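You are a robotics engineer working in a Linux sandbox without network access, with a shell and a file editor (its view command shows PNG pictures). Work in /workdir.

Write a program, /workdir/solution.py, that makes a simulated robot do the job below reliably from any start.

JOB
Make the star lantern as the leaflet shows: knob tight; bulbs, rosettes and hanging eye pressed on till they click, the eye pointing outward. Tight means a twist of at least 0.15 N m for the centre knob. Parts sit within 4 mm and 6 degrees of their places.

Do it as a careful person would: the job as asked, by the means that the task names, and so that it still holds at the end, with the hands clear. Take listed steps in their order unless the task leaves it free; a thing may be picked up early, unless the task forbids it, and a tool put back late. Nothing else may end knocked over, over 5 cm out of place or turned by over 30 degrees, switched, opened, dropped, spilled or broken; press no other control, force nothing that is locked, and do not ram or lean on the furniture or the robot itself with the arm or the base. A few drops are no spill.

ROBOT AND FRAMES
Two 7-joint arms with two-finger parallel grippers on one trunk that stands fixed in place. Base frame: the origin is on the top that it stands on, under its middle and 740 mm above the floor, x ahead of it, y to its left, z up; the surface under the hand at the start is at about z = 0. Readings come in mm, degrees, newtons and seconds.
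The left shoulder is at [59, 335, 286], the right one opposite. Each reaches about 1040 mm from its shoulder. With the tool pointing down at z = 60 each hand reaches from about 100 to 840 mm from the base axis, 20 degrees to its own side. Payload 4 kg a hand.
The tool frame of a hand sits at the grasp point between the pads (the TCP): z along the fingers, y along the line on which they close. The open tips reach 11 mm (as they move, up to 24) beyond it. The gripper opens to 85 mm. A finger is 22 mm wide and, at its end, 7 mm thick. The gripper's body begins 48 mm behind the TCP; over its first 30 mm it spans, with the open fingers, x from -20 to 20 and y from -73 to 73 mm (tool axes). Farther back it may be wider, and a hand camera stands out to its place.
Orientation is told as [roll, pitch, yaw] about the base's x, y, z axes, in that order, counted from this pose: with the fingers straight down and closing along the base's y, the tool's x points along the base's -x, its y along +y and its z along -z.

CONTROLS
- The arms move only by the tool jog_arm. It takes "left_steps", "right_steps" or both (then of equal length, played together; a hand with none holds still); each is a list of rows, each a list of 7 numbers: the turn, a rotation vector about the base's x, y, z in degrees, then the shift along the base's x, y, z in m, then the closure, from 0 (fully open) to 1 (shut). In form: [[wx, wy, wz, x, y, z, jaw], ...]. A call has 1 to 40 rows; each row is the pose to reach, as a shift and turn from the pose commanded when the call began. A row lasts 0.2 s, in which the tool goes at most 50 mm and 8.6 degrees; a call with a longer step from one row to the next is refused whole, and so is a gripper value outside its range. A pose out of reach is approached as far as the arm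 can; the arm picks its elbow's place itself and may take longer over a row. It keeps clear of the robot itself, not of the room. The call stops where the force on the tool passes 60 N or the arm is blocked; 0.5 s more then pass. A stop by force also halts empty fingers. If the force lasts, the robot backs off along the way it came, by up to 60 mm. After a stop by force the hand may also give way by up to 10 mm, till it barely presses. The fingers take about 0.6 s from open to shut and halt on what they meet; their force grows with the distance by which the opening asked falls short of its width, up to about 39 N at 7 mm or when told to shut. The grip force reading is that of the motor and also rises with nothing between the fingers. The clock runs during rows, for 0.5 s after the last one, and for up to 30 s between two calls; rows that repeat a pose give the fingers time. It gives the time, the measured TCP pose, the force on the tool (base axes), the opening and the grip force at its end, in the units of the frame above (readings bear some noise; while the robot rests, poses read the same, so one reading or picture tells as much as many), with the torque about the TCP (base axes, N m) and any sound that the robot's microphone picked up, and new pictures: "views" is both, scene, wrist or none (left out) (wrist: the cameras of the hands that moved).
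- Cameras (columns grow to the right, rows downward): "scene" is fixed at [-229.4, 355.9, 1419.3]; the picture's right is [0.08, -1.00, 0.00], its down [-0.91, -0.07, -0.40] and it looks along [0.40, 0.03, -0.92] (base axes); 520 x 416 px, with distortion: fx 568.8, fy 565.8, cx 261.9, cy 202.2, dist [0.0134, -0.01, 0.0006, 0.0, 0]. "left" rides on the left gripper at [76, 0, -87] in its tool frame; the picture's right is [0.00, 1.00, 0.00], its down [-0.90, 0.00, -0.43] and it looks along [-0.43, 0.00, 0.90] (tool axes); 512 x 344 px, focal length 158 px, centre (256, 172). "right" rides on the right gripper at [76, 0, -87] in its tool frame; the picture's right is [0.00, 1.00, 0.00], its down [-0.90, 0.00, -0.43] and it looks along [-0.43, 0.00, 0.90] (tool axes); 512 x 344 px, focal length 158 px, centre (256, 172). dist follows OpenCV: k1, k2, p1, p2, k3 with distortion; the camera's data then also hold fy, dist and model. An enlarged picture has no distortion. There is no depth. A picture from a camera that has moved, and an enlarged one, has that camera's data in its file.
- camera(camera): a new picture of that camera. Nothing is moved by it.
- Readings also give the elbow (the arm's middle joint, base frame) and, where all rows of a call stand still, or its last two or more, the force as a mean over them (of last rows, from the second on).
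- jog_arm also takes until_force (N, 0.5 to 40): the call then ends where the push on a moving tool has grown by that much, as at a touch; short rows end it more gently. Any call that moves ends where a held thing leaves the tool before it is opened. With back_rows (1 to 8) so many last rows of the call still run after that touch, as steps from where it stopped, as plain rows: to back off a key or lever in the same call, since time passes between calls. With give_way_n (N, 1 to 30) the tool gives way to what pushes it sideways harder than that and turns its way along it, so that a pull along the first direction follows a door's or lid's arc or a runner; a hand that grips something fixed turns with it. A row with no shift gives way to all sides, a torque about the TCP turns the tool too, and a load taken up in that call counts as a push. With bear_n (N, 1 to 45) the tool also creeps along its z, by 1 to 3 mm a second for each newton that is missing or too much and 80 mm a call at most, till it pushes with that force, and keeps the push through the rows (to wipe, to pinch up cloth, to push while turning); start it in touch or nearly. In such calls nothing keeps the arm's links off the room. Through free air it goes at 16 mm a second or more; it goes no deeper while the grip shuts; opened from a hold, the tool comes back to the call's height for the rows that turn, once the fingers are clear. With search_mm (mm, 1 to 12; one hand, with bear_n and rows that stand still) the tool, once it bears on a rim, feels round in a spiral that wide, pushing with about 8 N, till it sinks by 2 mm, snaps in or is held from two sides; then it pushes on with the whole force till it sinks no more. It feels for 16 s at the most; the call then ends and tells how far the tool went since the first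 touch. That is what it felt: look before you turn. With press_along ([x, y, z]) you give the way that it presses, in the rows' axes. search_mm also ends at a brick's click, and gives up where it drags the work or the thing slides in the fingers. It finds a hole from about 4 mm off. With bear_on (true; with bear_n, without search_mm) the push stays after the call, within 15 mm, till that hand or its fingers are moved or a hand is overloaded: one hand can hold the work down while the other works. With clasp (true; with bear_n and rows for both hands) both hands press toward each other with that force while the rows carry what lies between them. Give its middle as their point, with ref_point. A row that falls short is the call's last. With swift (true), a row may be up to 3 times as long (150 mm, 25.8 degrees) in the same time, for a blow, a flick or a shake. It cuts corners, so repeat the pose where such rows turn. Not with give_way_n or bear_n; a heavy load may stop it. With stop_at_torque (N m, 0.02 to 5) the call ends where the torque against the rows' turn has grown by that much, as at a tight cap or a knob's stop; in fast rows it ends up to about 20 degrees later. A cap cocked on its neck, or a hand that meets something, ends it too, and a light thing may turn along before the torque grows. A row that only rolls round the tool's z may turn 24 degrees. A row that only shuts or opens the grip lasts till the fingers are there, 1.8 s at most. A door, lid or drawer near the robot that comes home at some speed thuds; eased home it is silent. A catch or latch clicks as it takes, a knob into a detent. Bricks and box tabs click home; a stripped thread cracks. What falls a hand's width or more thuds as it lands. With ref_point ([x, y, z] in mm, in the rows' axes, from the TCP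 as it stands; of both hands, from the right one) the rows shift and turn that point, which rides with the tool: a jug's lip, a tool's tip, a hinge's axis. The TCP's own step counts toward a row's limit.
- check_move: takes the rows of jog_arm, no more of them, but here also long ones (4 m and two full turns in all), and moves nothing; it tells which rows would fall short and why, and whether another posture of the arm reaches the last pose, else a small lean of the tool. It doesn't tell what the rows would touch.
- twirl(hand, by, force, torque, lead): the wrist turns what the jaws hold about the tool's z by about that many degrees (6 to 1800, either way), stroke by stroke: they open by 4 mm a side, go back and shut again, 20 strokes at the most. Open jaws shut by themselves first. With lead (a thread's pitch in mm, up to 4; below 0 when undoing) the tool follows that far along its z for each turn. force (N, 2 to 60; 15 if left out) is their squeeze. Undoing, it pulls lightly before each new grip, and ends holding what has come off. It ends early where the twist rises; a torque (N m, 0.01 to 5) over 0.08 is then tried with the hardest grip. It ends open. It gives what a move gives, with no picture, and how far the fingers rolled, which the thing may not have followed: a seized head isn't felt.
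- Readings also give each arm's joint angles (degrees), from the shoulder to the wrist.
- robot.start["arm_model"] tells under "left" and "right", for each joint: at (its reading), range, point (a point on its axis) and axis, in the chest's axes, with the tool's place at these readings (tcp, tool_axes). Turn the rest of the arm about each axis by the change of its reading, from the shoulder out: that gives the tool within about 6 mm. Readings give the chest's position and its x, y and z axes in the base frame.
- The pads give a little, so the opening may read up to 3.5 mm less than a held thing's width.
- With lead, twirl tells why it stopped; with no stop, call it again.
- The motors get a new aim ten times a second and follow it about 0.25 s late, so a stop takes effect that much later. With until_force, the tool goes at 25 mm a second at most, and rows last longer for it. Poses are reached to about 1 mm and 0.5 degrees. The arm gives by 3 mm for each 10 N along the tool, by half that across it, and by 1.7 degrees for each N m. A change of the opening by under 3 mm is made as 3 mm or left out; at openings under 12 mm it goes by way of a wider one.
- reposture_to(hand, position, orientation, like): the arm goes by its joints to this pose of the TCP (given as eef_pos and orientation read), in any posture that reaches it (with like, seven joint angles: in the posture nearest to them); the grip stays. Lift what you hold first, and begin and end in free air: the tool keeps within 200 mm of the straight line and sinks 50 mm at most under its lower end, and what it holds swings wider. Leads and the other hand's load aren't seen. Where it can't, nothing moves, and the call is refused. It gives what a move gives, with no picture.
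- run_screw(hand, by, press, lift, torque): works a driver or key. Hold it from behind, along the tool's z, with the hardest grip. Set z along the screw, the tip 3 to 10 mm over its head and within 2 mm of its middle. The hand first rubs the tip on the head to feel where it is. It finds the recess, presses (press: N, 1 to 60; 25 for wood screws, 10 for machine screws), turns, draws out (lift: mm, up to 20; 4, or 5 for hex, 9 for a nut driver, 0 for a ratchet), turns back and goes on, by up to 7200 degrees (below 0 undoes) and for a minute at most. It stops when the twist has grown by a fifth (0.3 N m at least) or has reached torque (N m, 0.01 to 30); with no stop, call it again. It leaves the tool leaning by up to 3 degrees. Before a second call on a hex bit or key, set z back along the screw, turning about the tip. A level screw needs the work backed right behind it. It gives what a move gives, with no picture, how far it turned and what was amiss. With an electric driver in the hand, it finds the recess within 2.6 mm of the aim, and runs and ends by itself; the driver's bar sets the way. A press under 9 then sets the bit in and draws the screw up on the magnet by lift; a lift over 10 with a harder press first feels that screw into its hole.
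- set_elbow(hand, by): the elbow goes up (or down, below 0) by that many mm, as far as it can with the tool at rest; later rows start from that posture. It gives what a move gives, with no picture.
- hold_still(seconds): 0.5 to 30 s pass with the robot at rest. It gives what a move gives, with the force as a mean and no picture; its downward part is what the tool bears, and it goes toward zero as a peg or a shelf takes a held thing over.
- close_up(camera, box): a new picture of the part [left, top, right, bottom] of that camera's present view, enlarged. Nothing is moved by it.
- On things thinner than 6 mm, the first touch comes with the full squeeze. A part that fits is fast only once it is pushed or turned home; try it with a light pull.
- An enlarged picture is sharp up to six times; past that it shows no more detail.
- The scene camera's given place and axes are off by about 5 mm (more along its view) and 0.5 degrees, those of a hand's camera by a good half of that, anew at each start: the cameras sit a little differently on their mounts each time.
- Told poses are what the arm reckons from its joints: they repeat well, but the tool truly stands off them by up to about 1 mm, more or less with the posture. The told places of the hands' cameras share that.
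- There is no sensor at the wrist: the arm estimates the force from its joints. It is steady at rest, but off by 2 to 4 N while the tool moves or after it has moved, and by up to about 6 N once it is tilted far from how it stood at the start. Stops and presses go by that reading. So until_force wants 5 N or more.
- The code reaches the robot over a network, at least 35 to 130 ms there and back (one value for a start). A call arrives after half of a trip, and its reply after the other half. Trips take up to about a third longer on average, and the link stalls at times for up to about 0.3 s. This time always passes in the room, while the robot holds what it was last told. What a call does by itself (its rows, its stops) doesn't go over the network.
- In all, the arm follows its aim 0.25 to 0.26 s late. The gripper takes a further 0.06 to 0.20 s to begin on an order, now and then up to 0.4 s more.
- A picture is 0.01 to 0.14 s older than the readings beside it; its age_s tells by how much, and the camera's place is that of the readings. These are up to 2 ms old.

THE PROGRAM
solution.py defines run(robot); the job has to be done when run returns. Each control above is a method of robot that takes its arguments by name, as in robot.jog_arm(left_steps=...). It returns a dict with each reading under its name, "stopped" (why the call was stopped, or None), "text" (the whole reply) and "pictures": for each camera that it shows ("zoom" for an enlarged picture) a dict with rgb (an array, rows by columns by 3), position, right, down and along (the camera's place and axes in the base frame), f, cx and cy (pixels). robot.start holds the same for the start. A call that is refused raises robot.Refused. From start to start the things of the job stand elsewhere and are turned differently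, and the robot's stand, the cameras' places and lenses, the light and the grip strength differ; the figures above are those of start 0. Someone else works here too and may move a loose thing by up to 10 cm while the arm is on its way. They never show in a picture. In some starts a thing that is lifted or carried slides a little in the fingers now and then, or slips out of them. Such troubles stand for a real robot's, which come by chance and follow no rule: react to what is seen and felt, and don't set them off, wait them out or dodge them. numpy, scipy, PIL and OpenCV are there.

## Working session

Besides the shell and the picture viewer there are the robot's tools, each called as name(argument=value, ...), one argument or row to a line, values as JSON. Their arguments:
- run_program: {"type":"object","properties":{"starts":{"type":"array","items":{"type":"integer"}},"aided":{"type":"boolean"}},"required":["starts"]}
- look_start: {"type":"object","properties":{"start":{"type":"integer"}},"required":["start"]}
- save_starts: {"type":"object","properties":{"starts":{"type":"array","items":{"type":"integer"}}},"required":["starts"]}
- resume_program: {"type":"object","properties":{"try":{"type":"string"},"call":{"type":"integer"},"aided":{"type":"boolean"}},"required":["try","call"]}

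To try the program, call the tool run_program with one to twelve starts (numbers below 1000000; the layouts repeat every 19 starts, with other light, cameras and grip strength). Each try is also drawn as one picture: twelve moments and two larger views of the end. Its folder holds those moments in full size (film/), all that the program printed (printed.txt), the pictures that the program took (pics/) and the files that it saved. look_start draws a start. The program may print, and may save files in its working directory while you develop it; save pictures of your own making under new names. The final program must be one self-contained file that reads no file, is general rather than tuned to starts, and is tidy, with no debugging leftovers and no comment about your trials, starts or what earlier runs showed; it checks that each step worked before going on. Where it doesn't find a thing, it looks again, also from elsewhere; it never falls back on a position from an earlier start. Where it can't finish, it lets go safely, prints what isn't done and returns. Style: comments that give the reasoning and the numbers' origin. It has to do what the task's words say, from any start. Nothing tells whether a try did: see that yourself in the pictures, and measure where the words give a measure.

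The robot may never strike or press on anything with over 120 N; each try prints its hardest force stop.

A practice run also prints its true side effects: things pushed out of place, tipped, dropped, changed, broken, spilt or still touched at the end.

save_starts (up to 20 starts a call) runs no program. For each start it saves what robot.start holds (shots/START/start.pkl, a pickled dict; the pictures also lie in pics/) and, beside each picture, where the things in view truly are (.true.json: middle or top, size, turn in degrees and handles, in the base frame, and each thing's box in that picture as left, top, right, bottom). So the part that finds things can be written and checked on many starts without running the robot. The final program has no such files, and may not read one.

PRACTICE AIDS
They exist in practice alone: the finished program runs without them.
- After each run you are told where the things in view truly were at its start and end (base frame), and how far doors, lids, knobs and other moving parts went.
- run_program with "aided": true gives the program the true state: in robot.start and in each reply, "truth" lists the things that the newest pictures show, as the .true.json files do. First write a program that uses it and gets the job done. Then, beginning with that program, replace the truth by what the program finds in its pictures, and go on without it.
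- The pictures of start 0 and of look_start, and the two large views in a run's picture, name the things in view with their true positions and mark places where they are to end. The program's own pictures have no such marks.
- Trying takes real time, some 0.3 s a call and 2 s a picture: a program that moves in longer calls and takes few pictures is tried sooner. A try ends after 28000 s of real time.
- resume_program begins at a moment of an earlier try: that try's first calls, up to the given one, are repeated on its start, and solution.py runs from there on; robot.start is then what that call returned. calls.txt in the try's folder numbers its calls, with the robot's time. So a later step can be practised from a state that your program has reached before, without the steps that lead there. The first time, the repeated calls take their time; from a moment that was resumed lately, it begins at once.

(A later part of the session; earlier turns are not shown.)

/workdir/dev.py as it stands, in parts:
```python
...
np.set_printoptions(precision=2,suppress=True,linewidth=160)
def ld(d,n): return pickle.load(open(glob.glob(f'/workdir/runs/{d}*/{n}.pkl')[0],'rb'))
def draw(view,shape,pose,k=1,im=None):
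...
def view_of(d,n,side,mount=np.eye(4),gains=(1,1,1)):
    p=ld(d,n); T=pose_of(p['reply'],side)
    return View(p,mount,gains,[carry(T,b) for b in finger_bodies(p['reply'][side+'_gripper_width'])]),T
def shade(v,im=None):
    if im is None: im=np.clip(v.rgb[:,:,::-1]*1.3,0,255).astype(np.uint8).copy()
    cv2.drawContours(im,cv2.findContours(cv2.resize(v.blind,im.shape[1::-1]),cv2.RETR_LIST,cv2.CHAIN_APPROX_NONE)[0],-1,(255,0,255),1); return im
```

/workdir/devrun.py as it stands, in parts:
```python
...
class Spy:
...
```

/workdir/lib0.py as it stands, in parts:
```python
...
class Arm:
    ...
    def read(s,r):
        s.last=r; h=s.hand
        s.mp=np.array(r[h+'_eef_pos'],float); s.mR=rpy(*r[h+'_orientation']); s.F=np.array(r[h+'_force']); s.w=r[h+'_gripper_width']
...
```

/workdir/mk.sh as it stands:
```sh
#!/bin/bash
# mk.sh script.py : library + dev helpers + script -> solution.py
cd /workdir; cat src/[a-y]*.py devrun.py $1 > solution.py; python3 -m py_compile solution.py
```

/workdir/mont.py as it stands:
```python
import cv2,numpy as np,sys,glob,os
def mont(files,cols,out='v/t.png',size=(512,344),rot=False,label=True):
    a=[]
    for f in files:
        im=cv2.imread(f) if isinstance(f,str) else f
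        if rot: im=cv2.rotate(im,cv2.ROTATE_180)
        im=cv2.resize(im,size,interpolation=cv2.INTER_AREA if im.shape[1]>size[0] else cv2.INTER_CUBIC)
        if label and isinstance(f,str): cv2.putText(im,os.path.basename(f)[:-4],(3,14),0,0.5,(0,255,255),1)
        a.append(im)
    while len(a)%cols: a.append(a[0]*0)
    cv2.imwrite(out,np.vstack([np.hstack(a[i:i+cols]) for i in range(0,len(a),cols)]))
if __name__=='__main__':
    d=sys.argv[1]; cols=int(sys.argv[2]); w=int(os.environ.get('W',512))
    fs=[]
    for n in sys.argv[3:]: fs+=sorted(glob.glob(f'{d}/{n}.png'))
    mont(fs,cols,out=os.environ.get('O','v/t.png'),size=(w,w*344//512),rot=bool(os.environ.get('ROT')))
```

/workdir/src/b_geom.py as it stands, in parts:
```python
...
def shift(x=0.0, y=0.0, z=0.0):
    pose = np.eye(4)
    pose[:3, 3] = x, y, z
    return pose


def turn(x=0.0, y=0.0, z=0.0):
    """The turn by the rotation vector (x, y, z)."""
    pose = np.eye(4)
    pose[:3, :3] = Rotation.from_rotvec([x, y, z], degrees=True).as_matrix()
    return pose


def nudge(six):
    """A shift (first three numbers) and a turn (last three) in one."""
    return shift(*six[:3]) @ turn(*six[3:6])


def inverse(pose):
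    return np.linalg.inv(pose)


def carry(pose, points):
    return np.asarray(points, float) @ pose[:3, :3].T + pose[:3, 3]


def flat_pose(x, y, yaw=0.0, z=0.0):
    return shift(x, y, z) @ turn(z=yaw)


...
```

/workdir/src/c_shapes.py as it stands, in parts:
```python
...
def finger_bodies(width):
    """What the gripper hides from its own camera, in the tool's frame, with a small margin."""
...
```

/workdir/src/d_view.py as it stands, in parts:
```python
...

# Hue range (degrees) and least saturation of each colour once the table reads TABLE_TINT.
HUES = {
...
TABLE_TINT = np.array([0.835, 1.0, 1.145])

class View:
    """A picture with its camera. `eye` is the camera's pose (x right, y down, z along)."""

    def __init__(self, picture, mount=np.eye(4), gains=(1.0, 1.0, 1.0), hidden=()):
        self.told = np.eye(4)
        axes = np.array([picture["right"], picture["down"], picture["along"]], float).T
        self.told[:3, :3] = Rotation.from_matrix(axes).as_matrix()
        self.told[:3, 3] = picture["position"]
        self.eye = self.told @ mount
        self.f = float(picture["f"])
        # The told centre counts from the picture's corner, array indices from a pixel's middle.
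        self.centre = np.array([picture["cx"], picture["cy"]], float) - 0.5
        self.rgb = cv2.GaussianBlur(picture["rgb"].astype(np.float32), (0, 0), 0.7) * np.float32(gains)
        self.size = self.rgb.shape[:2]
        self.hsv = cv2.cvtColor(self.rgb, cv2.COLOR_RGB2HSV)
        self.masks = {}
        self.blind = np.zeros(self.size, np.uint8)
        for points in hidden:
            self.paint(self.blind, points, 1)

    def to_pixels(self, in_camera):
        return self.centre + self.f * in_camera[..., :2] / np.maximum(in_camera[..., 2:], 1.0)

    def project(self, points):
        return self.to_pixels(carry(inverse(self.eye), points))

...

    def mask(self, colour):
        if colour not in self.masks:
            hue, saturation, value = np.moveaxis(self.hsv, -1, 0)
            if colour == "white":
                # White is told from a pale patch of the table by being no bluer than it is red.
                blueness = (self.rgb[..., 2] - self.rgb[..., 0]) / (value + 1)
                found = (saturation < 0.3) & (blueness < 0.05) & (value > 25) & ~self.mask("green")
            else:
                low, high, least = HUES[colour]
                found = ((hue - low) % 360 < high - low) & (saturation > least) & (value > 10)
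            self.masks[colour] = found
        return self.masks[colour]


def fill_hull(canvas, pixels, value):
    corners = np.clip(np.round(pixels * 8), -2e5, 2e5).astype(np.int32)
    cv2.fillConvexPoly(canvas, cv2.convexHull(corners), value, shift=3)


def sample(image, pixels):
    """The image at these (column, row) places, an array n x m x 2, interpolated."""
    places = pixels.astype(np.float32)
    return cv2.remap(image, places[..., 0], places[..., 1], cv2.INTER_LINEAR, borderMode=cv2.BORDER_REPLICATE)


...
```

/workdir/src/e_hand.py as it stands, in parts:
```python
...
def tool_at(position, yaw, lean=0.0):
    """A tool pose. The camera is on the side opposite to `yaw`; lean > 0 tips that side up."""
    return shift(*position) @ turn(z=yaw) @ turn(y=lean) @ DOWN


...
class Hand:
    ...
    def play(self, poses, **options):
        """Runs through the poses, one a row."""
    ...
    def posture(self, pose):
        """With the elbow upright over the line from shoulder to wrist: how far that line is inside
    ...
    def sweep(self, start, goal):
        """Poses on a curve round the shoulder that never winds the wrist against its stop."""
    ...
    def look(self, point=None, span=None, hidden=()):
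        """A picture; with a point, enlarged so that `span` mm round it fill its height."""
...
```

```bash
cd /workdir; ls runs | tail -12; cat runs/012*/log.txt; python3 mont.py runs/012_start0 3 'l?' 'r?'
```

```text
012_start0
012_start1
012_start10
012_start18
012_start2
012_start3
012_start4
012_start5
012_start6
012_start7
012_start8
012_start9
right -60 [  3.   -7.8  57.4 119.5  12.8  40.3 -12.6] [0.1  0.25 0.  ] None
left 60 [-34.3  -3.8  25.4 119.    2.4  39.5  -1.6] [-0.4   0.35  0.4 ] None
left 12 [-11.   -3.4   2.2 119.1  -0.7  39.2   1.7] [ 0.42 -0.99 -0.3 ] None
left -36 [ 12.2  -3.4 -21.1 118.7  -3.6  39.7   4.7] [-0.22  0.34 -0.8 ] None
left 60 [-33.   -4.   26.6 119.1   2.8  39.3  -2. ] [-0.3   0.35  0.1 ] None
right -12 [ 23.8  -4.3  34.5 119.1   4.2  39.6  -3.2] [-0.08  0.79 -0.2 ] None
right 36 [ 43.9  -3.5   8.3 119.1   1.   39.3  -0.1] [-0.62  0.06 -0.5 ] None
right -60 [  9.1 -10.3  60.2 120.2  18.3  41.1 -18.7] [-0.2  -0.05 -0.3 ] None
left 60 [-23.   -4.4  35.4 119.2   4.6  39.4  -4. ] [-0.5  -0.05 -0.2 ] None
left 12 [ -0.7  -3.2  11.7 118.6   0.8  39.6   0.1] [ 0.22 -0.59  0.  ] None
left -36 [ 21.6  -3.2 -12.1 118.5  -2.7  39.8   4.1] [-0.42 -0.36  0.  ] None
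left 60 [-25.1  -4.   33.6 118.8   3.9  39.9  -3.5] [-0.3  -0.25  0.  ] None
right -12 [ 30.7  -5.1  39.3 119.5   7.1  39.5  -7.2] [-0.28  0.59  0.2 ] None
right 36 [ 50.2  -2.8  13.9 118.2   1.2  39.9  -0.8] [-0.42  0.96 -0.4 ] None
right -60 [-116.7   -3.1  -51.7  117.4   -6.6   39.9    8.5] [-0.   -0.25 -0.3 ] None
left 60 [-30.3  -3.8  28.8 118.8   3.   39.6  -2.3] [-0.4   0.15  0.2 ] None
left 12 [ -7.4  -3.2   5.4 118.9  -0.1  39.1   0.9] [ 0.12 -0.59 -0.6 ] None
left -36 [ 15.5  -3.3 -18.1 118.6  -2.8  39.5   4. ] [-0.32 -0.06 -0.1 ] None
left 60 [-30.2  -3.7  29.  118.6   3.   39.9  -2.5] [-0.    0.45  0.3 ] None
right -12 [-91.7  -8.5 -68.  117.8 -18.6  42.   21.7] [-0.18  0.89 -0.3 ] None
right 36 [-53.2 -16.2 -70.  118.1 -31.2  46.6  34.2] [-0.72  0.06  0.1 ] None
right -60 [  1.7  -7.6  56.2 119.6  12.7  40.2 -12.3] [-0.2   0.25  0.1 ] None
left 60 [-30.8  -4.1  28.5 119.1   3.3  39.5  -2.4] [ 0.1  -0.25  0.2 ] None
left 12 [ -7.8  -3.5   5.2 118.9   0.   39.6   1.2] [-0.18  0.01  0.4 ] None
left -36 [ 15.2  -3.6 -18.3 118.9  -3.2  39.6   4.5] [-0.52  0.24 -0.5 ] None
left 60 [-30.5  -4.1  28.8 119.2   3.3  39.2  -2.5] [-0.1   0.45  0.1 ] None
right -12 [ 22.5  -4.3  33.3 119.2   4.3  39.4  -3.6] [ 0.22 -0.01  0.1 ] None
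right 36 [ 42.7  -3.5   7.5 118.9   0.3  39.6   0.6] [-0.32  0.06  0.2 ] None
right -60 [  7.2  -9.7  58.8 120.2  17.1  40.9 -17.3] [-0.1   0.15 -0.1 ] None
left 60 [-25.2  -4.4  33.1 119.3   4.7  39.3  -4.2] [-0.8  -0.35  0.3 ] None
left 12 [ -2.7  -3.1  10.  118.6   0.3  39.5   0.8] [ 0.62 -0.29  0.  ] None
left -36 [ 19.8  -3.2 -14.2 118.6  -2.2  39.6   3.3] [-0.62 -0.36 -0.3 ] None
left 60 [-26.6  -4.   32.1 118.9   4.   39.7  -3.4] [-0.4  -0.45 -0.2 ] None
right -12 [ 28.5  -4.8  37.3 119.3   6.6  39.5  -6.9] [0.02 0.69 0.2 ] None
right 36 [ 48.2  -2.8  11.7 118.3   1.4  39.7  -1.2] [-0.42  0.86 -0.3 ] None
right -60 [  3.6  -8.1  57.8 119.6  13.3  40.2 -13. ] [ 0.1   0.15 -0.1 ] None
left 60 [-35.4  -3.8  24.1 119.1   2.7  39.4  -1.9] [-0.2  -0.35  0.1 ] None
left 12 [-12.1  -3.3   1.3 118.8  -0.9  39.5   2. ] [-0.18  0.01 -0.5 ] None
left -36 [ 11.3  -3.5 -21.9 118.6  -3.8  39.8   5.1] [-0.02 -0.36  0.4 ] None
left 60 [-33.7  -4.   25.7 119.3   3.   39.1  -2. ] [-0.5   0.15  0.2 ] None
right -12 [ 24.4  -4.3  34.5 119.2   5.4  39.5  -4.8] [ 0.32  0.69 -0.4 ] None
right 36 [ 44.4  -3.3   9.2 118.7   0.2  39.9   0.7] [-0.02 -0.04  0.1 ] None
right -60 [ -4.2  -6.5  51.9 119.3   9.8  40.2  -9.2] [-1.2  -0.15  0.2 ] None
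left 60 [-35.7  -3.8  23.7 119.1   2.7  39.2  -2. ] [-0.5  -0.55 -0.2 ] None
left 12 [-12.3  -3.    0.7 118.7  -0.3  39.3   1.4] [ 0.42 -0.39 -0.6 ] None
left -36 [ 11.   -3.5 -22.  118.7  -3.9  39.4   5.4] [-0.52  0.04  0.3 ] None
left 60 [-34.   -3.6  25.8 118.8   1.8  39.6  -1. ] [-0.5   0.15 -0.3 ] None
right -12 [ 16.7  -4.2  27.8 119.2   3.6  39.4  -3. ] [-0.08  0.39  0.6 ] None
right 36 [ 37.5  -3.3   2.6 118.8  -0.4  39.6   1.2] [ 0.08  0.66 -0.6 ] None
right -60 [ 18.6 -13.5  67.1 119.7  24.4  42.7 -24.2] [-0.2   0.55  0.4 ] None
left 60 [-29.1  -4.   29.7 118.9   3.7  39.6  -3.3] [-0.3  -0.25  0.5 ] None
left 12 [ -6.3  -3.1   6.6 118.7  -0.1  39.4   0.8] [ 0.22 -0.69 -0.6 ] None
left -36 [ 16.6  -3.2 -17.2 118.5  -2.3  39.6   3.2] [-0.62 -0.36 -0.1 ] None
left 60 [-29.3  -3.9  29.6 118.8   3.5  39.7  -2.7] [-0.5  -0.25  0.3 ] None
right -12 [ 47.7  -7.5  55.3 119.7  11.7  39.8 -10.5] [ 0.42  0.09 -0.2 ] None
right 36 [ 66.   -4.7  29.5 119.6   3.4  39.4  -2. ] [-0.32  0.16 -0.3 ] None
right -60 [-17.5  -5.1  40.5 119.5   5.9  39.3  -5. ] [-0.    0.25  0.  ] None
left 60 [-20.8  -4.6  37.3 119.3   5.2  39.3  -4.6] [-0.6   0.15  0.1 ] None
left 12 [  1.3  -3.3  13.4 118.7   1.4  39.5  -0.8] [ 0.32 -0.99 -0.1 ] None
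left -36 [ 23.4  -3.3 -10.5 118.8  -2.2  39.5   3.3] [-0.92 -0.06 -0.3 ] None
left 60 [-23.5  -4.5  34.7 119.4   4.9  39.2  -4.2] [-0.1  -0.55 -0.1 ] None
right -12 [  4.4  -3.6  16.4 119.    1.7  39.6  -1.1] [-0.08  0.39 -0.3 ] None
right 36 [ 26.3  -3.4  -7.9 118.6  -1.9  40.1   3. ] [-0.52 -0.14  0.1 ] None
right -60 [-52.1  -3.    8.6 118.5   0.   39.6   0.8] [-0.5   0.25  0.2 ] None
left 60 [-45.1  -3.3  15.1 118.8   1.1  39.4  -0.2] [-0.6   0.05  0.2 ] None
left 12 [-21.   -3.   -7.2 118.4  -1.8  39.8   2.6] [-0.08 -0.49  0.1 ] None
left -36 [  3.1  -3.4 -29.6 118.4  -4.4  39.8   6. ] [-0.12 -0.16  0.  ] None
left 60 [-40.5  -3.6  19.6 119.    1.3  39.3  -0.4] [-0.5  -0.15  0.1 ] None
right -12 [-27.3  -3.  -13.5 118.5  -1.8  39.5   2.6] [ 0.32  0.89 -0.1 ] None
right 36 [ -9.4  -4.1 -40.7 118.5  -7.   39.6   8.7] [-0.72  0.36 -0.3 ] None
right -60 [  0.1  -7.1  55.1 119.4  11.5  40.3 -11.2] [-0.1   0.35  0.  ] None
left 60 [-34.9  -3.8  25.2 118.9   1.9  39.8  -0.8] [-0.7   0.05  0.2 ] None
left 12 [-11.5  -3.4   1.8 118.8  -0.8  39.7   1.8] [-0.18 -0.79  0.  ] None
left -36 [ 11.9  -3.6 -21.6 118.7  -3.5  39.8   4.6] [-0.32 -0.36 -0.1 ] None
left 60 [-33.3  -4.1  26.1 119.2   3.2  39.3  -2.4] [-0.    0.15  0.3 ] None
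right -12 [ 20.8  -4.1  31.7 119.1   3.8  39.5  -3. ] [ 0.12  0.39 -0.1 ] None
right 36 [ 41.1  -3.3   6.2 118.8  -0.2  39.5   0.9] [-0.22  0.46 -0.5 ] None
right -60 [ -3.4  -6.4  52.4 119.2  10.1  40.2  -9.5] [-0.4  -0.15  0.3 ] None
left 60 [-34.5  -3.7  25.2 118.8   2.1  39.6  -1.5] [-1.    0.45  0.4 ] None
left 12 [-11.2  -3.1   1.9 118.7  -0.3  39.3   1. ] [ 0.42 -0.19 -0.2 ] None
left -36 [ 12.1  -3.3 -21.3 118.5  -3.2  39.7   4.6] [-0.12  0.14  0.2 ] None
left 60 [-33.1  -3.8  26.3 119.    2.8  39.4  -2. ] [-0.6   0.35 -0.1 ] None
right -12 [ 17.4  -3.9  28.9 119.1   3.1  39.5  -2.2] [ 0.32  0.19 -0.5 ] None
right 36 [ 38.2  -3.3   3.3 118.8  -0.4  39.7   1.4] [-0.42  0.66 -0.2 ] None
```

View /workdir/v/t.png

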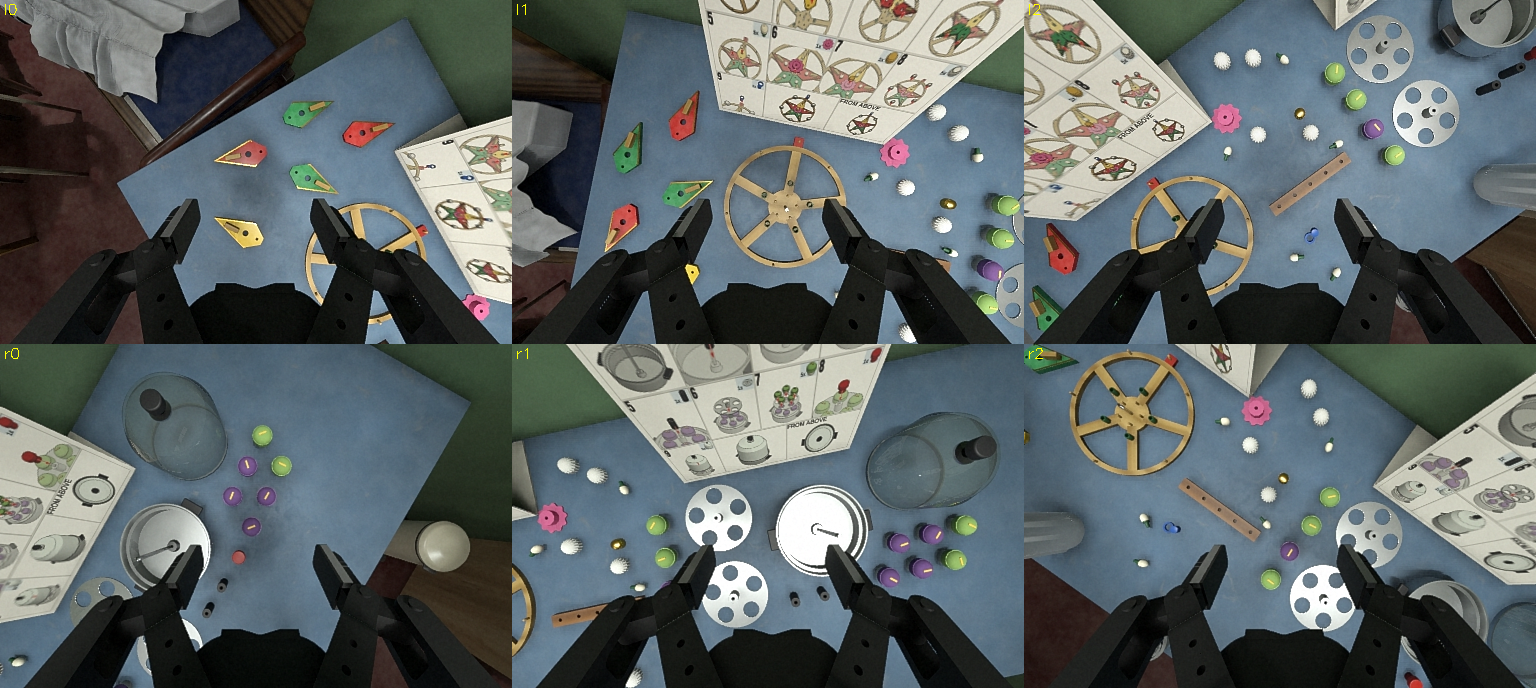

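```bash
cd /workdir
cat > t7.py <<'EOF'
from dev import *
def rect(v,z=0,cell=2.):
    xs=np.arange(-100,950,cell); ys=np.arange(-900,1050,cell)
    X,Y=np.meshgrid(xs[::-1],ys[::-1],indexing='ij'); P=np.stack([X,Y,np.full_like(X,z)],-1)
    c=carry(inverse(v.eye),P); px=v.to_pixels(c)
    ok=(c[...,2]>10)&(px>0).all(-1)&(px<np.array(v.size[::-1])-1).all(-1)&(sample(v.blind,px)==0)
    return sample(v.rgb,px),ok,np.linalg.norm(P-v.eye[:3,3],axis=-1)
ims=[]
for s in sys.argv[1:]:
    best=None
    for n in ['l0','l1','l2','r0','r1','r2']:
        v,T=view_of(f'012_start{s}/',n,'left' if n[0]=='l' else 'right') if 0 else view_of(f'012_start{s}',n,'left' if n[0]=='l' else 'right')
        im,ok,d=rect(v); d[~ok]=1e9
        if best is None: best=im*0; bd=d*0+1e8
        m=d<bd; best[m]=im[m]; bd[m]=d[m]
    ims.append(np.clip(best[:,:,::-1]*1.2,0,255).astype(np.uint8))
cv2.imwrite('v/u.png',np.vstack(ims))
EOF
sed -i "s#runs/{d}\*/{n}.pkl')\[0\]#runs/{d}/{n}.pkl' if os.path.isdir(f'/workdir/runs/{d}') else f'/workdir/runs/{d}*/{n}.pkl')[0]#" dev.py; python3 t7.py 0 5
```

```text
(no output)
```

View /workdir/v/u.png

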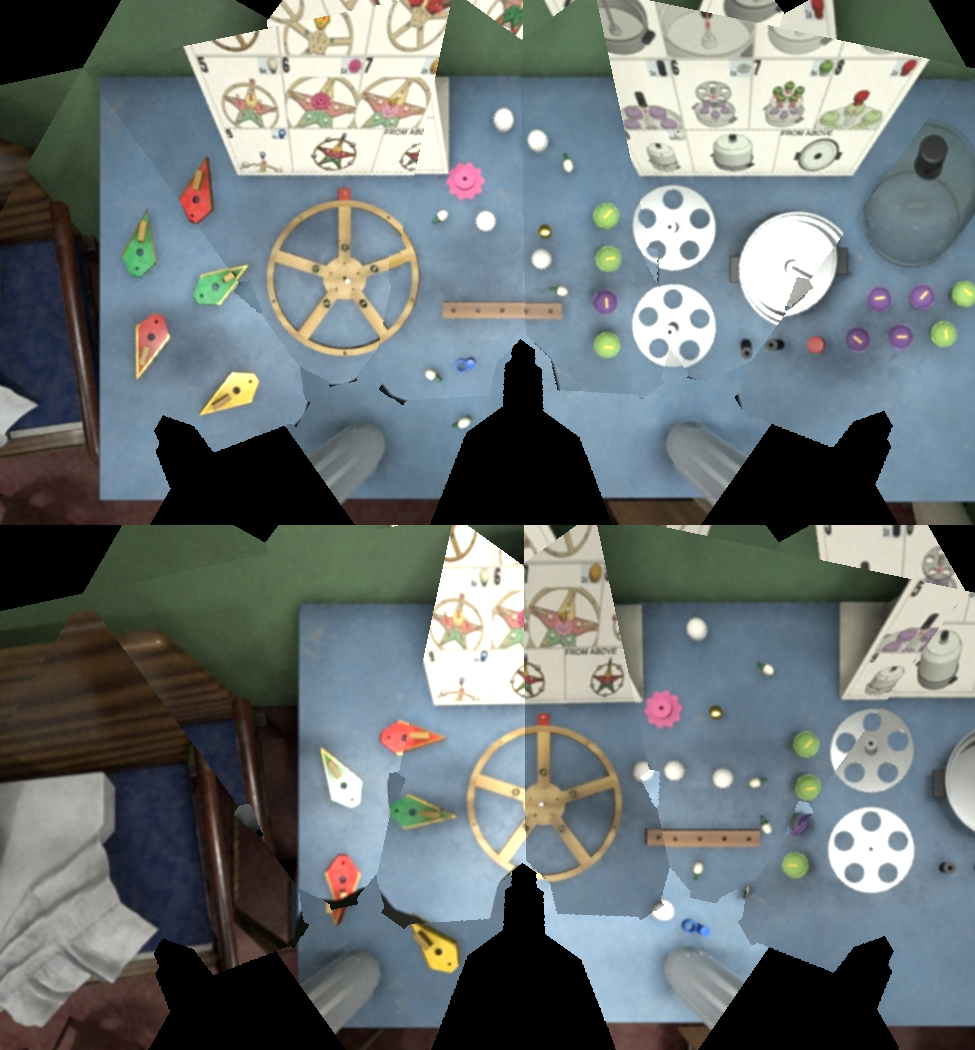

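```bash
cd /workdir && cat > t8.py <<'EOF'
from dev import *
s0=pickle.load(open('shots/15/start.pkl','rb'))
class Rb: start=s0
H={s:Hand(Rb,s) for s in('left','right')}
def cover(views,w):
    xs=np.arange(-100,900,8.); ys=np.arange(-900,1050,8.)
    X,Y=np.meshgrid(xs[::-1],ys[::-1],indexing='ij'); P=np.stack([X,Y,0*X],-1); n=0*X
    for side,b,r,tw in views:
        h=H[side]; sg=1 if side=='left' else -1
        p=h.shoulder+carry(turn(z=b*sg),[r,0,0]); p[2]=290; T=tool_at(p,(b+tw)*sg+180,25); E=T@h.camera
        pic={**h.lens,'position':E[:3,3],'right':E[:3,0],'down':E[:3,1],'along':E[:3,2]}
        v=View(pic,hidden=[carry(T,x) for x in finger_bodies(w)]); v.blind=cv2.dilate(v.blind,np.ones((13,13),np.uint8))
        c=carry(inverse(v.eye),P); px=v.to_pixels(c)
        n+=(c[...,2]>10)&(px>8).all(-1)&(px<np.array(v.size[::-1])-9).all(-1)&(sample(v.blind,px)==0)
        print(side,b,tw,np.array(h.posture(T)),p)
    im=np.array([[0,0,255],[0,200,255],[0,200,0],[200,120,0],[200,200,200]],np.uint8)[np.minimum(n,4).astype(int)]
    f=lambda x,y:(int((1042-y)/8),int((892-x)/8)); cv2.rectangle(im,f(780,950),f(80,-620),(0,0,0),1)
    return cv2.resize(im,None,fx=2,fy=2,interpolation=cv2.INTER_NEAREST)
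A=[(s,*v) for s in H for v in [(55,390,0),(25,390,80),(15,390,-95),(-30,390,-45)]]
B=[(s,*v) for s in H for v in [(55,390,0),(20,390,75),(20,390,-100),(-30,400,0)]]
cv2.imwrite('v/u.png',np.vstack([np.hstack([cover(A,w),cover(B,w)]) for w in (0,85)]))
EOF
python3 t8.py | head -8
```

```text
left 55 0 [141.77  39.5    0.  ] [284.59 654.87 290.  ]
left 25 80 [238.98  72.88 -82.52] [414.36 500.22 290.  ]
left 15 -95 [226.23  79.64  96.21] [437.61 436.34 290.  ]
left -30 -45 [178.79  55.45  49.  ] [398.65 140.4  290.  ]
right 55 0 [141.72  39.48  -0.  ] [ 280.89 -653.97  290.  ]
right 25 80 [238.93  72.87  82.53] [ 410.66 -499.32  290.  ]
right 15 -95 [226.22  79.63 -96.21] [ 433.91 -435.44  290.  ]
right -30 -45 [178.74  55.43 -49.  ] [ 394.95 -139.5   290.  ]
```

View /workdir/v/u.png

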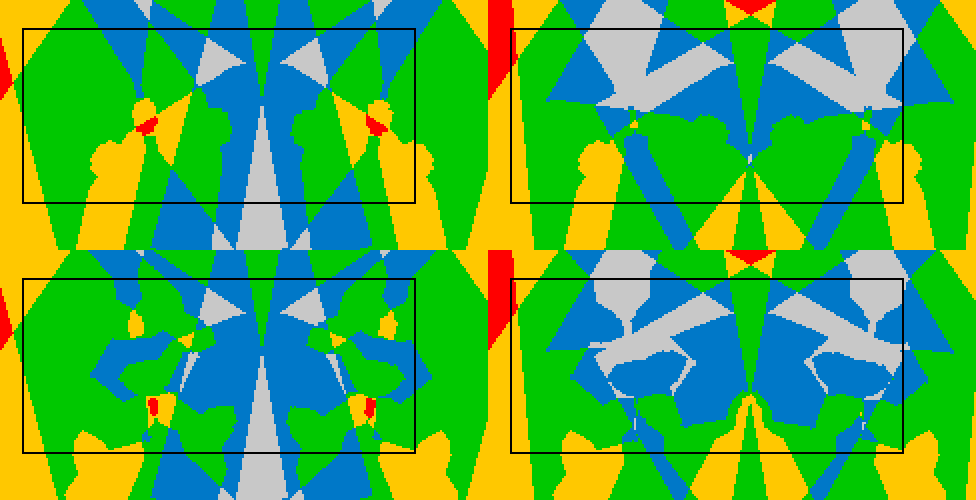

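```bash
cd /workdir && cat > t9.py <<'EOF'
from dev import *
def chroma(rgb): 
    c=np.log(rgb+4); return c[...,0]-c[...,1],c[...,2]-c[...,1]
def table_gains(vs):
    px=np.vstack([v.rgb[(v.hsv[...,0]>190)&(v.hsv[...,0]<230)&(v.hsv[...,1]>.12)&(v.hsv[...,1]<.5)&(v.hsv[...,2]>60)&(v.hsv[...,2]<235)&(v.blind==0)] for v in vs])
    return TABLE_TINT/np.median(px/px[:,1:2],0)
S=200
def plot(im,u,v,col,a=1):
    x=np.clip((u*S+400).astype(int),0,799); y=np.clip((250-v*S).astype(int),0,599); im[y,x]=col
im=np.full((600,800,3),40,np.uint8); im2=im.copy()
cols={'yellow':(0,255,255),'red':(0,0,255),'green':(0,255,0),'centre flower':(200,100,255),'white':(255,255,255),'fairy':(180,220,220)}
tab=[];pts=[]
for s in [0,1,2,3,4,5,6,7,8,9,10,18]:
    tr={}
    for f in glob.glob(f'shots/{s}/pics/*.true.json'):
        j=json.load(open(f)); j=j if isinstance(j,list) else j.get('things',j)
        for t in j: tr[(t['name'],tuple(np.round(t['middle'])))]=t
    for side in('left','right'):
        vs=[view_of(f'012_start{s}',side[0]+str(k),side)[0] for k in range(3)]
        g=table_gains(vs); print(s,side,g,end='; ')
        for v in vs:
            u,w=chroma(v.rgb*g); bl=cv2.dilate(v.blind,np.ones((13,13),np.uint8))
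            for (n,m),t in tr.items():
                k=[c for c in cols if n.startswith(c)]
                if not k: continue
                P=flat_pose(m[0],m[1],t['turned_deg'] if 'turned_deg' in t else t.get('turn',t.get('turned',0)))
                q={'yellow':[[-40,y,9] for y in(-15,-10,10,15)]+[[-20,17,9],[-20,-17,9]],'centre flower':[[10,0,13],[0,25,4],[-25,0,4]],'white':[[0,0,15],[5,0,15],[-5,0,15],[0,5,15]],'fairy':[[-7,0,9]]}
                q=q.get(k[0],q['yellow']); p=np.round(v.project(carry(P,q))).astype(int)
                ok=(p>3).all(1)&(p<[508,340]).all(1); p=p[ok]; p=p[bl[p[:,1],p[:,0]]==0]
                pts.append((u[p[:,1],p[:,0]],w[p[:,1],p[:,0]],cols[k[0]]))
            m=(v.hsv[...,0]>185)&(v.hsv[...,0]<235)&(v.hsv[...,1]>.05)&(bl==0)&(v.hsv[...,2]>50); m=cv2.erode(m.astype(np.uint8),np.ones((15,15)))>0
            tab.append(np.c_[u[m],w[m]][::5])
tab=np.vstack(tab); print('\ntable',np.percentile(tab,[.1,1,10,50,90,99,99.9],axis=0).T)
plot(im,*tab.T,(255,150,80))
for u,w,c in pts: plot(im,u,w,c)
for d,ns,side in [('008_start15',['pre0','pre1','pre2','fr3','h0','h1'],'left'),('009_start15',['f0','r0','r2','r4','e0','e2','e4','k0','k2','k3'],'right'),('008_start15',['b0','b1','b3','b5'],'right')]:
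    for n in ns:
        v,_=view_of(d,n,side); u,w=chroma(v.rgb); gr=np.hypot(cv2.Sobel(u,-1,1,0),cv2.Sobel(u,-1,0,1))+np.hypot(cv2.Sobel(w,-1,1,0),cv2.Sobel(w,-1,0,1))
        m=(v.blind==0)&(gr<.15); x=np.clip((u[m]*S+400).astype(int),0,799); y=np.clip((250-w[m]*S).astype(int),0,599); im2[y,x]=np.clip(v.rgb[m][:,::-1]*1.4+20,0,255)
for i in(im,im2):
    for k in np.arange(-2,2,.5): i[::6,int(400+k*S)]=128; i[int(np.clip(250-k*S,0,599)),::6]=128
cv2.imwrite('v/u.png',np.hstack([im,im2]))
EOF
head -c 400 $(ls shots/1/pics/*.true.json | head -1); echo; python3 t9.py
```

```text
{"time_s": 0.0, "things": [{"name": "yellow star point", "centre": [146.0, 133.0, 11.0], "size": [134.0, 69.0, 21.0], "yaw": -61.0, "tilt": 0, "foot_top_z": [0.0, 21.0]}, {"name": "red star point", "centre": [660.0, 274.0, 11.0], "size": [134.0, 69.0, 21.0], "yaw": 82.0, "tilt": 0, "foot_top_z": [0.0, 21.0], "box": [324, 162, 373, 186]}, {"name": "green star point", "centre": [536.0, 346.0, 11.0],Traceback (most recent call last):
  File "/workdir/t9.py", line 17, in <module>
    for t in j: tr[(t['name'],tuple(np.round(t['middle'])))]=t
                                             ~^^^^^^^^^^
KeyError: 'middle'
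```

View /workdir/v/u.png

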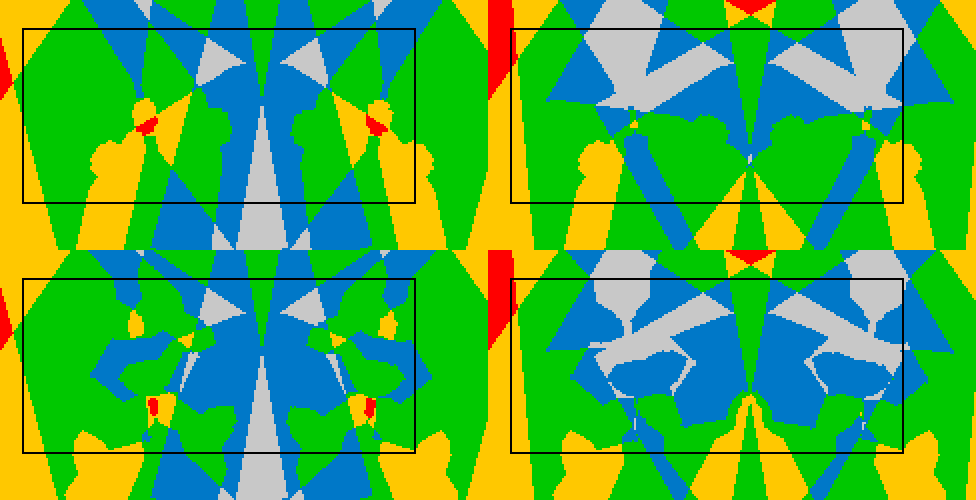

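```bash
cd /workdir && sed -i "s/t\['middle'\]/t['centre']/; s/t\['turned_deg'\] if 'turned_deg' in t else t.get('turn',t.get('turned',0))/t['yaw']/; s/print(s,side,g,end='; ')/print(g[[0,2]],end='')/" t9.py && python3 t9.py
```

```text
[1.02 1.  ][1.04 1.  ][0.99 1.01][1.02 1.  ][1.01 1.02][0.98 1.03][0.97 1.03][1.   0.99][1.01 1.  ][1.01 1.  ][0.99 1.02][1.01 1.  ][1.02 0.98][1.02 0.98][1.01 1.01][0.96 1.03][0.98 1.01][0.99 1.03][1.   1.01][0.98 0.99][0.92 1.1 ][1.03 0.97][0.91 1.04][1.02 0.98]
table [[-0.36 -0.22 -0.2  -0.18 -0.15 -0.11 -0.02]
 [ 0.01  0.05  0.11  0.13  0.15  0.17  0.46]]
```

View /workdir/v/u.png

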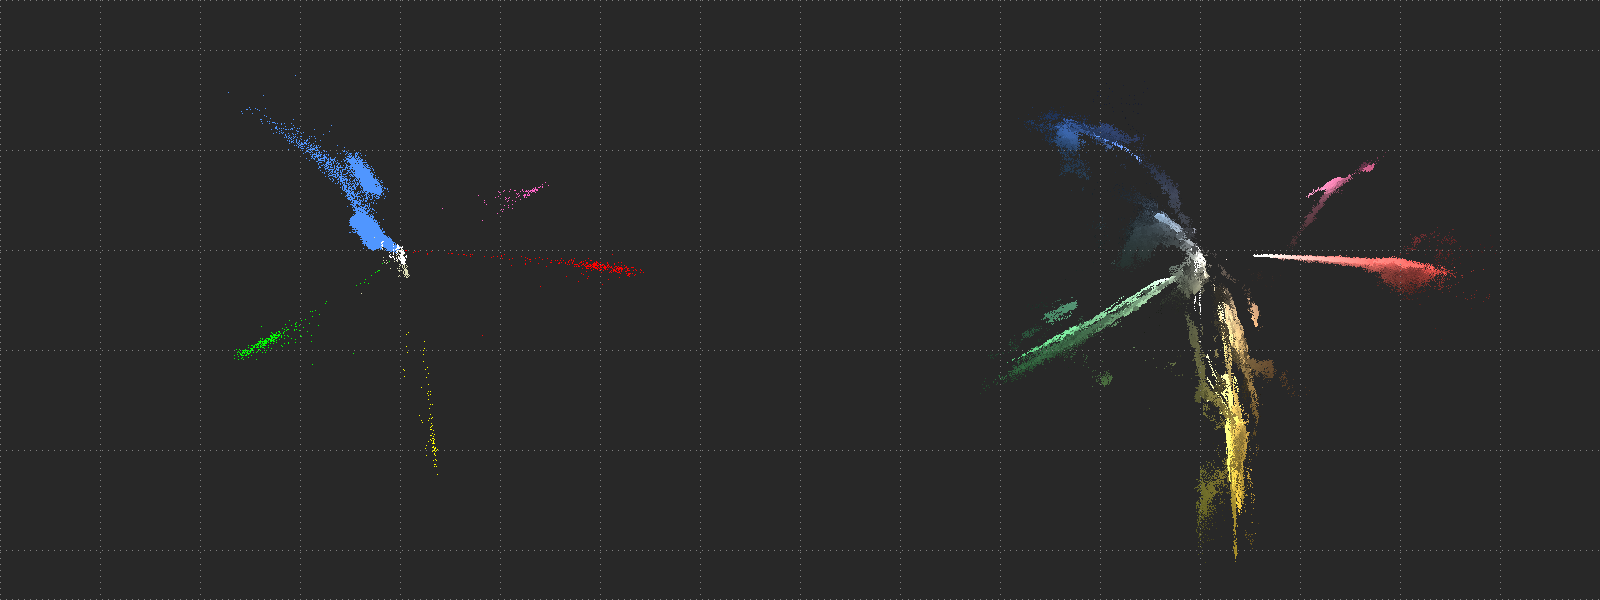

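```bash
cd /workdir
python3 - <<'EOF'
import glob,json,pickle
sz={}
for s in range(19):
    for f in glob.glob(f'/workdir/shots/{s}/pics/*.true.json'):
        for t in json.load(open(f))['things']: sz.setdefault(t['name'],set()).add(tuple(t['size']))
    p=pickle.load(open(f'/workdir/shots/{s}/start.pkl','rb'))['pictures']
    print([(round(p[c]['f']),p[c]['rgb'].shape[:2],'dist' in p[c]) for c in('left','right')],end='')
print(sz)
EOF
cat t3.py | head -40
cat > ex5.py <<'EOF'
MR=nudge([-1.18,-0.3,2.08,0.02,0.14,0.08])
def run(robot):
    robot=Spy(robot); R=Hand(robot,'right'); R.mount=MR
    for name,p in [('r',[494,-295,10]),('k',[574,-280,10])]:
        i=0
        for yaw in (100,180,260):
            for lean in (25,0,-30):
                T0=tool_at([0,0,0],yaw,lean); E=T0@R.camera
                g=shift(*(np.array(p)-E[:3,2]*(175 if lean>=0 else 190)-E[:3,3]))@T0
                R.play(R.sweep(R.aim,g)+[g]); T(f'{name}{i}'); i+=1; R.look(p,60)
EOF
./mk.sh ex5.py
```

```text
[(158, (344, 512), False), (158, (344, 512), False)][(158, (344, 512), False), (158, (344, 512), False)][(158, (344, 512), False), (158, (344, 512), False)][(158, (344, 512), False), (158, (344, 512), False)][(158, (344, 512), False), (158, (344, 512), False)][(158, (344, 512), False), (158, (344, 512), False)][(158, (344, 512), False), (158, (344, 512), False)][(158, (344, 512), False), (158, (344, 512), False)][(158, (344, 512), False), (158, (344, 512), False)][(158, (344, 512), False), (158, (344, 512), False)][(158, (344, 512), False), (158, (344, 512), False)][(158, (344, 512), False), (158, (344, 512), False)][(158, (344, 512), False), (158, (344, 512), False)][(158, (344, 512), False), (158, (344, 512), False)][(158, (344, 512), False), (158, (344, 512), False)][(158, (344, 512), False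), (158, (344, 512), False)][(158, (344, 512), False), (158, (344, 512), False)][(158, (344, 512), False), (158, (344, 512), False)][(158, (344, 512), False), (158, (344, 512), False)]{'yellow star point': {(134.0, 69.0, 21.0)}, 'red star point': {(134.0, 69.0, 21.0)}, 'green star point': {(134.0, 69.0, 21.0)}, 'centre flower': {(70.0, 74.0, 13.0)}, 'fairy bulb': {(17.0, 17.0, 36.0)}, 'white rosette': {(36.0, 36.0, 22.0)}, 'centre knob': {(27.0, 27.0, 19.0)}}
from dev import *
def blind(v): v.blind=cv2.dilate(cv2.morphologyEx(((v.hsv[...,2]<40)&(v.hsv[...,1]<.2)).astype(np.uint8),cv2.MORPH_OPEN,np.ones((11,11))),np.ones((9,9)))
vs=[View(ld('006',f'rc{i}')) for i in range(6)]
for v in vs: blind(v)
F0=flat_pose(395,-40,0)
x,s,n=fit_outlines(vs,frame_shape(),lambda x:[inverse(v.told@nudge(x[3:9]))@F0@flat_pose(*x[:3]) for v in vs],[5,5,3,3,3,3,.4,.4,.4],(6,4,2,1,1))
print(x,s,n); MR=x[3:9]
F=F0@flat_pose(*x[:3])
for v in vs:
    v.eye=v.told@nudge(MR); P,s,n=fit_pose(v,frame_shape(),F,[3,3,3,1,1,1],(1,1,1)); e=inverse(F)@P; print(e[:3,3],rotation_vector(e),round(s,2),n)
ims=[]
def go(names,make,d0,P0,mount,reaches=(5,3,2,1,1,.7),show=(0,1,4),ds=1.):
    vs=[View(ld('006',n),nudge(mount)) for n in names]
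    pl=lambda x:[inverse(v.eye@shift(*x[3+2*i:5+2*i],0))@P0@flat_pose(*x[:3]) for i,v in enumerate(vs)]
    x,d=fit_dims(vs,make,d0,pl,3+2*len(vs),reaches=reaches,xs=[10,10,10]+[.15]*2*len(vs),ds=ds)
    P=P0@flat_pose(*x[:3]); print(names[0],P[:2,3],heading(P),x[3:],'\n   dims',d)
    for i in show:
        v=vs[i]; v.eye=v.eye@shift(*x[3+2*i:5+2*i],0); ims.append(draw(v,make(d),P,1))
def bulb(d):
    prof=[(d[0],d[13]),(d[1],-16),(d[2],-13),(d[3],-9),(d[4],-5),(d[6],d[7])]
    T=shift(0,0,d[12])@turn(y=90)
    return [('green',carry(T,lathe([(d[8],d[9]),(d[8],d[10]-1.2),(d[5],d[10])]))),('green',carry(T,lathe([(d[11],d[7]),(d[11],d[9])]))),('white',carry(T,lathe(prof)))]
def flower(d):
    return [('pink',lathe([(d[0],0),(d[0],d[1])],sides=40))]+[('pink',carry(turn(z=36*k),prism([(30,-d[4]),(30,d[4]),(d[2]-.9,d[3]),(d[2],.7),(d[2],-.7),(d[2]-.9,-d[3])],0,d[1]))) for k in range(10)]+[('pink',lathe([(d[5],d[1]),(d[5],d[6])]))]
go([f'flower{i}' for i in range(5)],flower,[31,3,37,2,7,18,13],flat_pose(630,-466,-105),MR)
go([f'bulb{i}' for i in range(5)],bulb,[2,5,7,8.3,8.5,3.4,7.5,1,4,5,18,7,8.5,-18],flat_pose(276,-231,-71),MR)
def eye(d):
    return [('blue',p) for p in hoop(d[0],d[1],0,d[2],x=d[3],pieces=24)]+[('blue',lathe([(d[4],0),(d[4],d[5])]))]
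go([f'eye{i}' for i in range(5)],eye,[9,13,6,21,9,15],flat_pose(498,-436,-9),MR)
def knob(d): return [('gold',lathe([(d[0],0),(d[0],d[1]),(d[2],d[3]),(d[4],d[5])]))]
go([f'knob{i}' for i in range(4)],knob,[13,13,11,18,5,20],flat_pose(566,-277),MR,show=(0,1,3))
def ros(d): return [('white',lathe([(d[0],0),(d[0],d[1]),(d[2],d[3]),(d[4],d[5]),(3,d[6])]))]
go([f'ros{i}' for i in range(5)],ros,[17,10,15,15,9,20,22],flat_pose(494,-295),MR)
HUES['ya']=(25,70,.25)
def star(d):
    x0,y0,x1,y1,x2,h,hb,a,b,w,ht=d
    return [('ya',prism([(x0,-y0),(x0,y0),(x1,y1),(x1,-y1),(x2,0)],0,h)),('ya',prism([(x1,y1),(x1,-y1),(x2,0)],0,hb)),('ya',block(a,b,-w,w,h,ht))]
ld0=ld; ld=lambda d,n: ld0('005',n)
go([f's{i}' for i in range(6)],star,[-67,9,-32,34.5,67,8,9,-6,35,6,21],flat_pose(284,196,-89),np.array([-3.29,-1.72,0.08,0.09,0.16,-0.07]),show=(0,1,3))
mont(ims[:3]+ims[9:],3,size=(450,302))
```

run_program(
  starts=[15],
)

```text
start 15: the program ran to its end; ended at 51 s after 36 calls; force stops 0; side effects: none; picture: runs/013_start15/film.png
truly, at the start (base frame, mm): yellow star point middle [284.0, 196.0, 11.0], turned -89.0 degrees; red star point middle [536.0, 226.0, 11.0], turned -80.0 degrees; green star point middle [460.0, 344.0, 11.0], turned -90.0 degrees; green star point middle [414.0, 212.0, 11.0], turned -91.0 degrees; red star point middle [304.0, 354.0, 11.0], turned -74.0 degrees; centre flower middle [630.0, -466.0, 7.0], turned -105.0 degrees; fairy bulb middle [147.0, -219.0, 9.0], turned 46.0 degrees; fairy bulb middle [276.0, -231.0, 9.0], turned -71.0 degrees; fairy bulb middle [633.0, -362.0, 9.0], turned -29.0 degrees; fairy bulb middle [201.0, -310.0, 9.0], turned -1.0 degrees; fairy bulb middle [274.0, -353.0, 9.0], turned 129.0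 degrees; white rosette middle [196.0, -379.0, 11.0], turned -48.0 degrees; white rosette middle [494.0, -295.0, 11.0], turned 125.0 degrees; white rosette middle [389.0, -372.0, 11.0], turned -28.0 degrees; white rosette middle [696.0, -334.0, 11.0], turned 166.0 degrees; white rosette middle [410.0, -246.0, 11.0], turned -139.0 degrees
truly, at the end (base frame, mm): yellow star point middle [284.0, 196.0, 11.0], turned -89.0 degrees; red star point middle [536.0, 226.0, 11.0], turned -80.0 degrees; green star point middle [460.0, 344.0, 11.0], turned -90.0 degrees; green star point middle [414.0, 212.0, 11.0], turned -91.0 degrees; red star point middle [304.0, 354.0, 11.0], turned -74.0 degrees; centre flower middle [630.0, -466.0, 7.0], turned -105.0 degrees; fairy bulb middle [147.0, -219.0, 9.0], turned 46.0 degrees; fairy bulb middle [276.0, -231.0, 9.0], turned -71.0 degrees; fairy bulb middle [633.0, -362.0, 9.0], turned -29.0 degrees; fairy bulb middle [201.0, -310.0, 9.0], turned -1.0 degrees; fairy bulb middle [274.0, -353.0, 9.0], turned 129.0 degrees; white rosette middle [196.0, -379.0, 11.0], turned -48.0 degrees; white rosette middle [494.0, -295.0, 11.0], turned 125.0 degrees; white rosette middle [389.0, -372.0, 11.0], turned -28.0 degrees; white rosette middle [696.0, -334.0, 11.0], turned 166.0 degrees; white rosette middle [410.0, -246.0, 11.0], turned -139.0 degrees
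```

```bash
cd /workdir && python3 - <<'EOF'
s=open('src/d_view.py').read()
a=s.index('# Hue range'); b=s.index('class View:')
s=s[:a]+'''# In the plane (log red/green, log blue/green) each colour lies on a ray from the origin; shade
# leaves it in place and gloss moves it inward. Each entry is the ray's range of angles and the
# least and the greatest distance, once the table's blue has been balanced to TABLE_TINT.
TINTS = {
    "red": (-20, 12, 0.16, 9),
    "pink": (10, 50, 0.2, 9),
    "blue": (95, 152, 0.33, 9),
    "table": (115, 192, 0.0, 0.42),
    "green": (197, 235, 0.12, 9),
    "wood": (250, 320, 0.14, 9),
    "gold": (250, 289, 0.3, 9),
    "yellow": (262, 286, 0.45, 9),
}
TABLE_TINT = np.array([0.835, 1.0, 1.145])


'''+s[b:]
s=s.replace('''        self.hsv = cv2.cvtColor(self.rgb, cv2.COLOR_RGB2HSV)
''','')
a=s.index('    def mask(self'); b=s.index('def fill_hull')
s=s[:a]+'''    def mask(self, colour):
        if not self.masks:
            self.masks = colour_masks(self.rgb)
        return self.masks[colour]


def colour_masks(rgb):
    """Where the picture shows each of TINTS, "white", or any "solid" thing rather than the table."""
    logs, value = np.log(rgb + 4), rgb.max(-1)
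    redness, blueness = logs[..., 0] - logs[..., 1], logs[..., 2] - logs[..., 1]
    angle, strength = np.degrees(np.arctan2(blueness, redness)), np.hypot(redness, blueness)
    # Deep shadow takes on the colour of the room, so dark places have to show more of their own.
    doubt = 5 / (value + 1)
    masks = {name: ((angle - low) % 360 < high - low) & (strength > least + doubt) & (strength < most)
             for name, (low, high, least, most) in TINTS.items()}
    pale = blueness - redness < 0.11
    masks["white"] = pale & (strength < 0.3) & (value > 35)
    masks["table"] = (masks["table"] & ~pale & ~masks["blue"])
    masks["solid"] = np.any([found for name, found in masks.items() if name != "table"], 0) | (pale & (value > 35))
    return masks


'''+s[b:]
open('src/d_view.py','w').write(s)
EOF
cat >> dev.py <<'EOF'
ML=nudge([-3.29,-1.72,0.08,0.09,0.16,-0.07]); MR=nudge([-1.18,-0.3,2.08,0.02,0.14,0.08])
def classes(v):
    im=np.zeros((*v.size,3),np.uint8)
    for n,c in dict(solid=(128,0,128),table=(90,60,30),white=(255,255,255),wood=(60,110,160),gold=(0,170,200),yellow=(0,255,255),green=(0,200,0),red=(0,0,255),pink=(200,120,255),blue=(255,80,0)).items(): im[v.mask(n)]=c
    im[v.blind>0]//=3
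    return im
EOF
cat > t10.py <<'EOF'
from dev import *
ims=[]
for d,ns,side in [('008_start15',['pre2','fr3'],'left'),('009_start15',['r0','r4','e1','e4','k0','k4','e3'],'right'),('008_start15',['b0','b4'],'right'),('012_start5',['l0'],'left'),('013_start15',['r0','r1','r2','k0','k1','k2'],'right')]:
    for n in ns:
        v,_=view_of(d,n,side,MR if side=='right' else ML)
        if d.startswith('013'): ims.append(shade(v))
        else: ims.append(classes(v))
mont(ims,6,size=(320,215))
EOF
python3 t10.py
```

```text
(no output)
```

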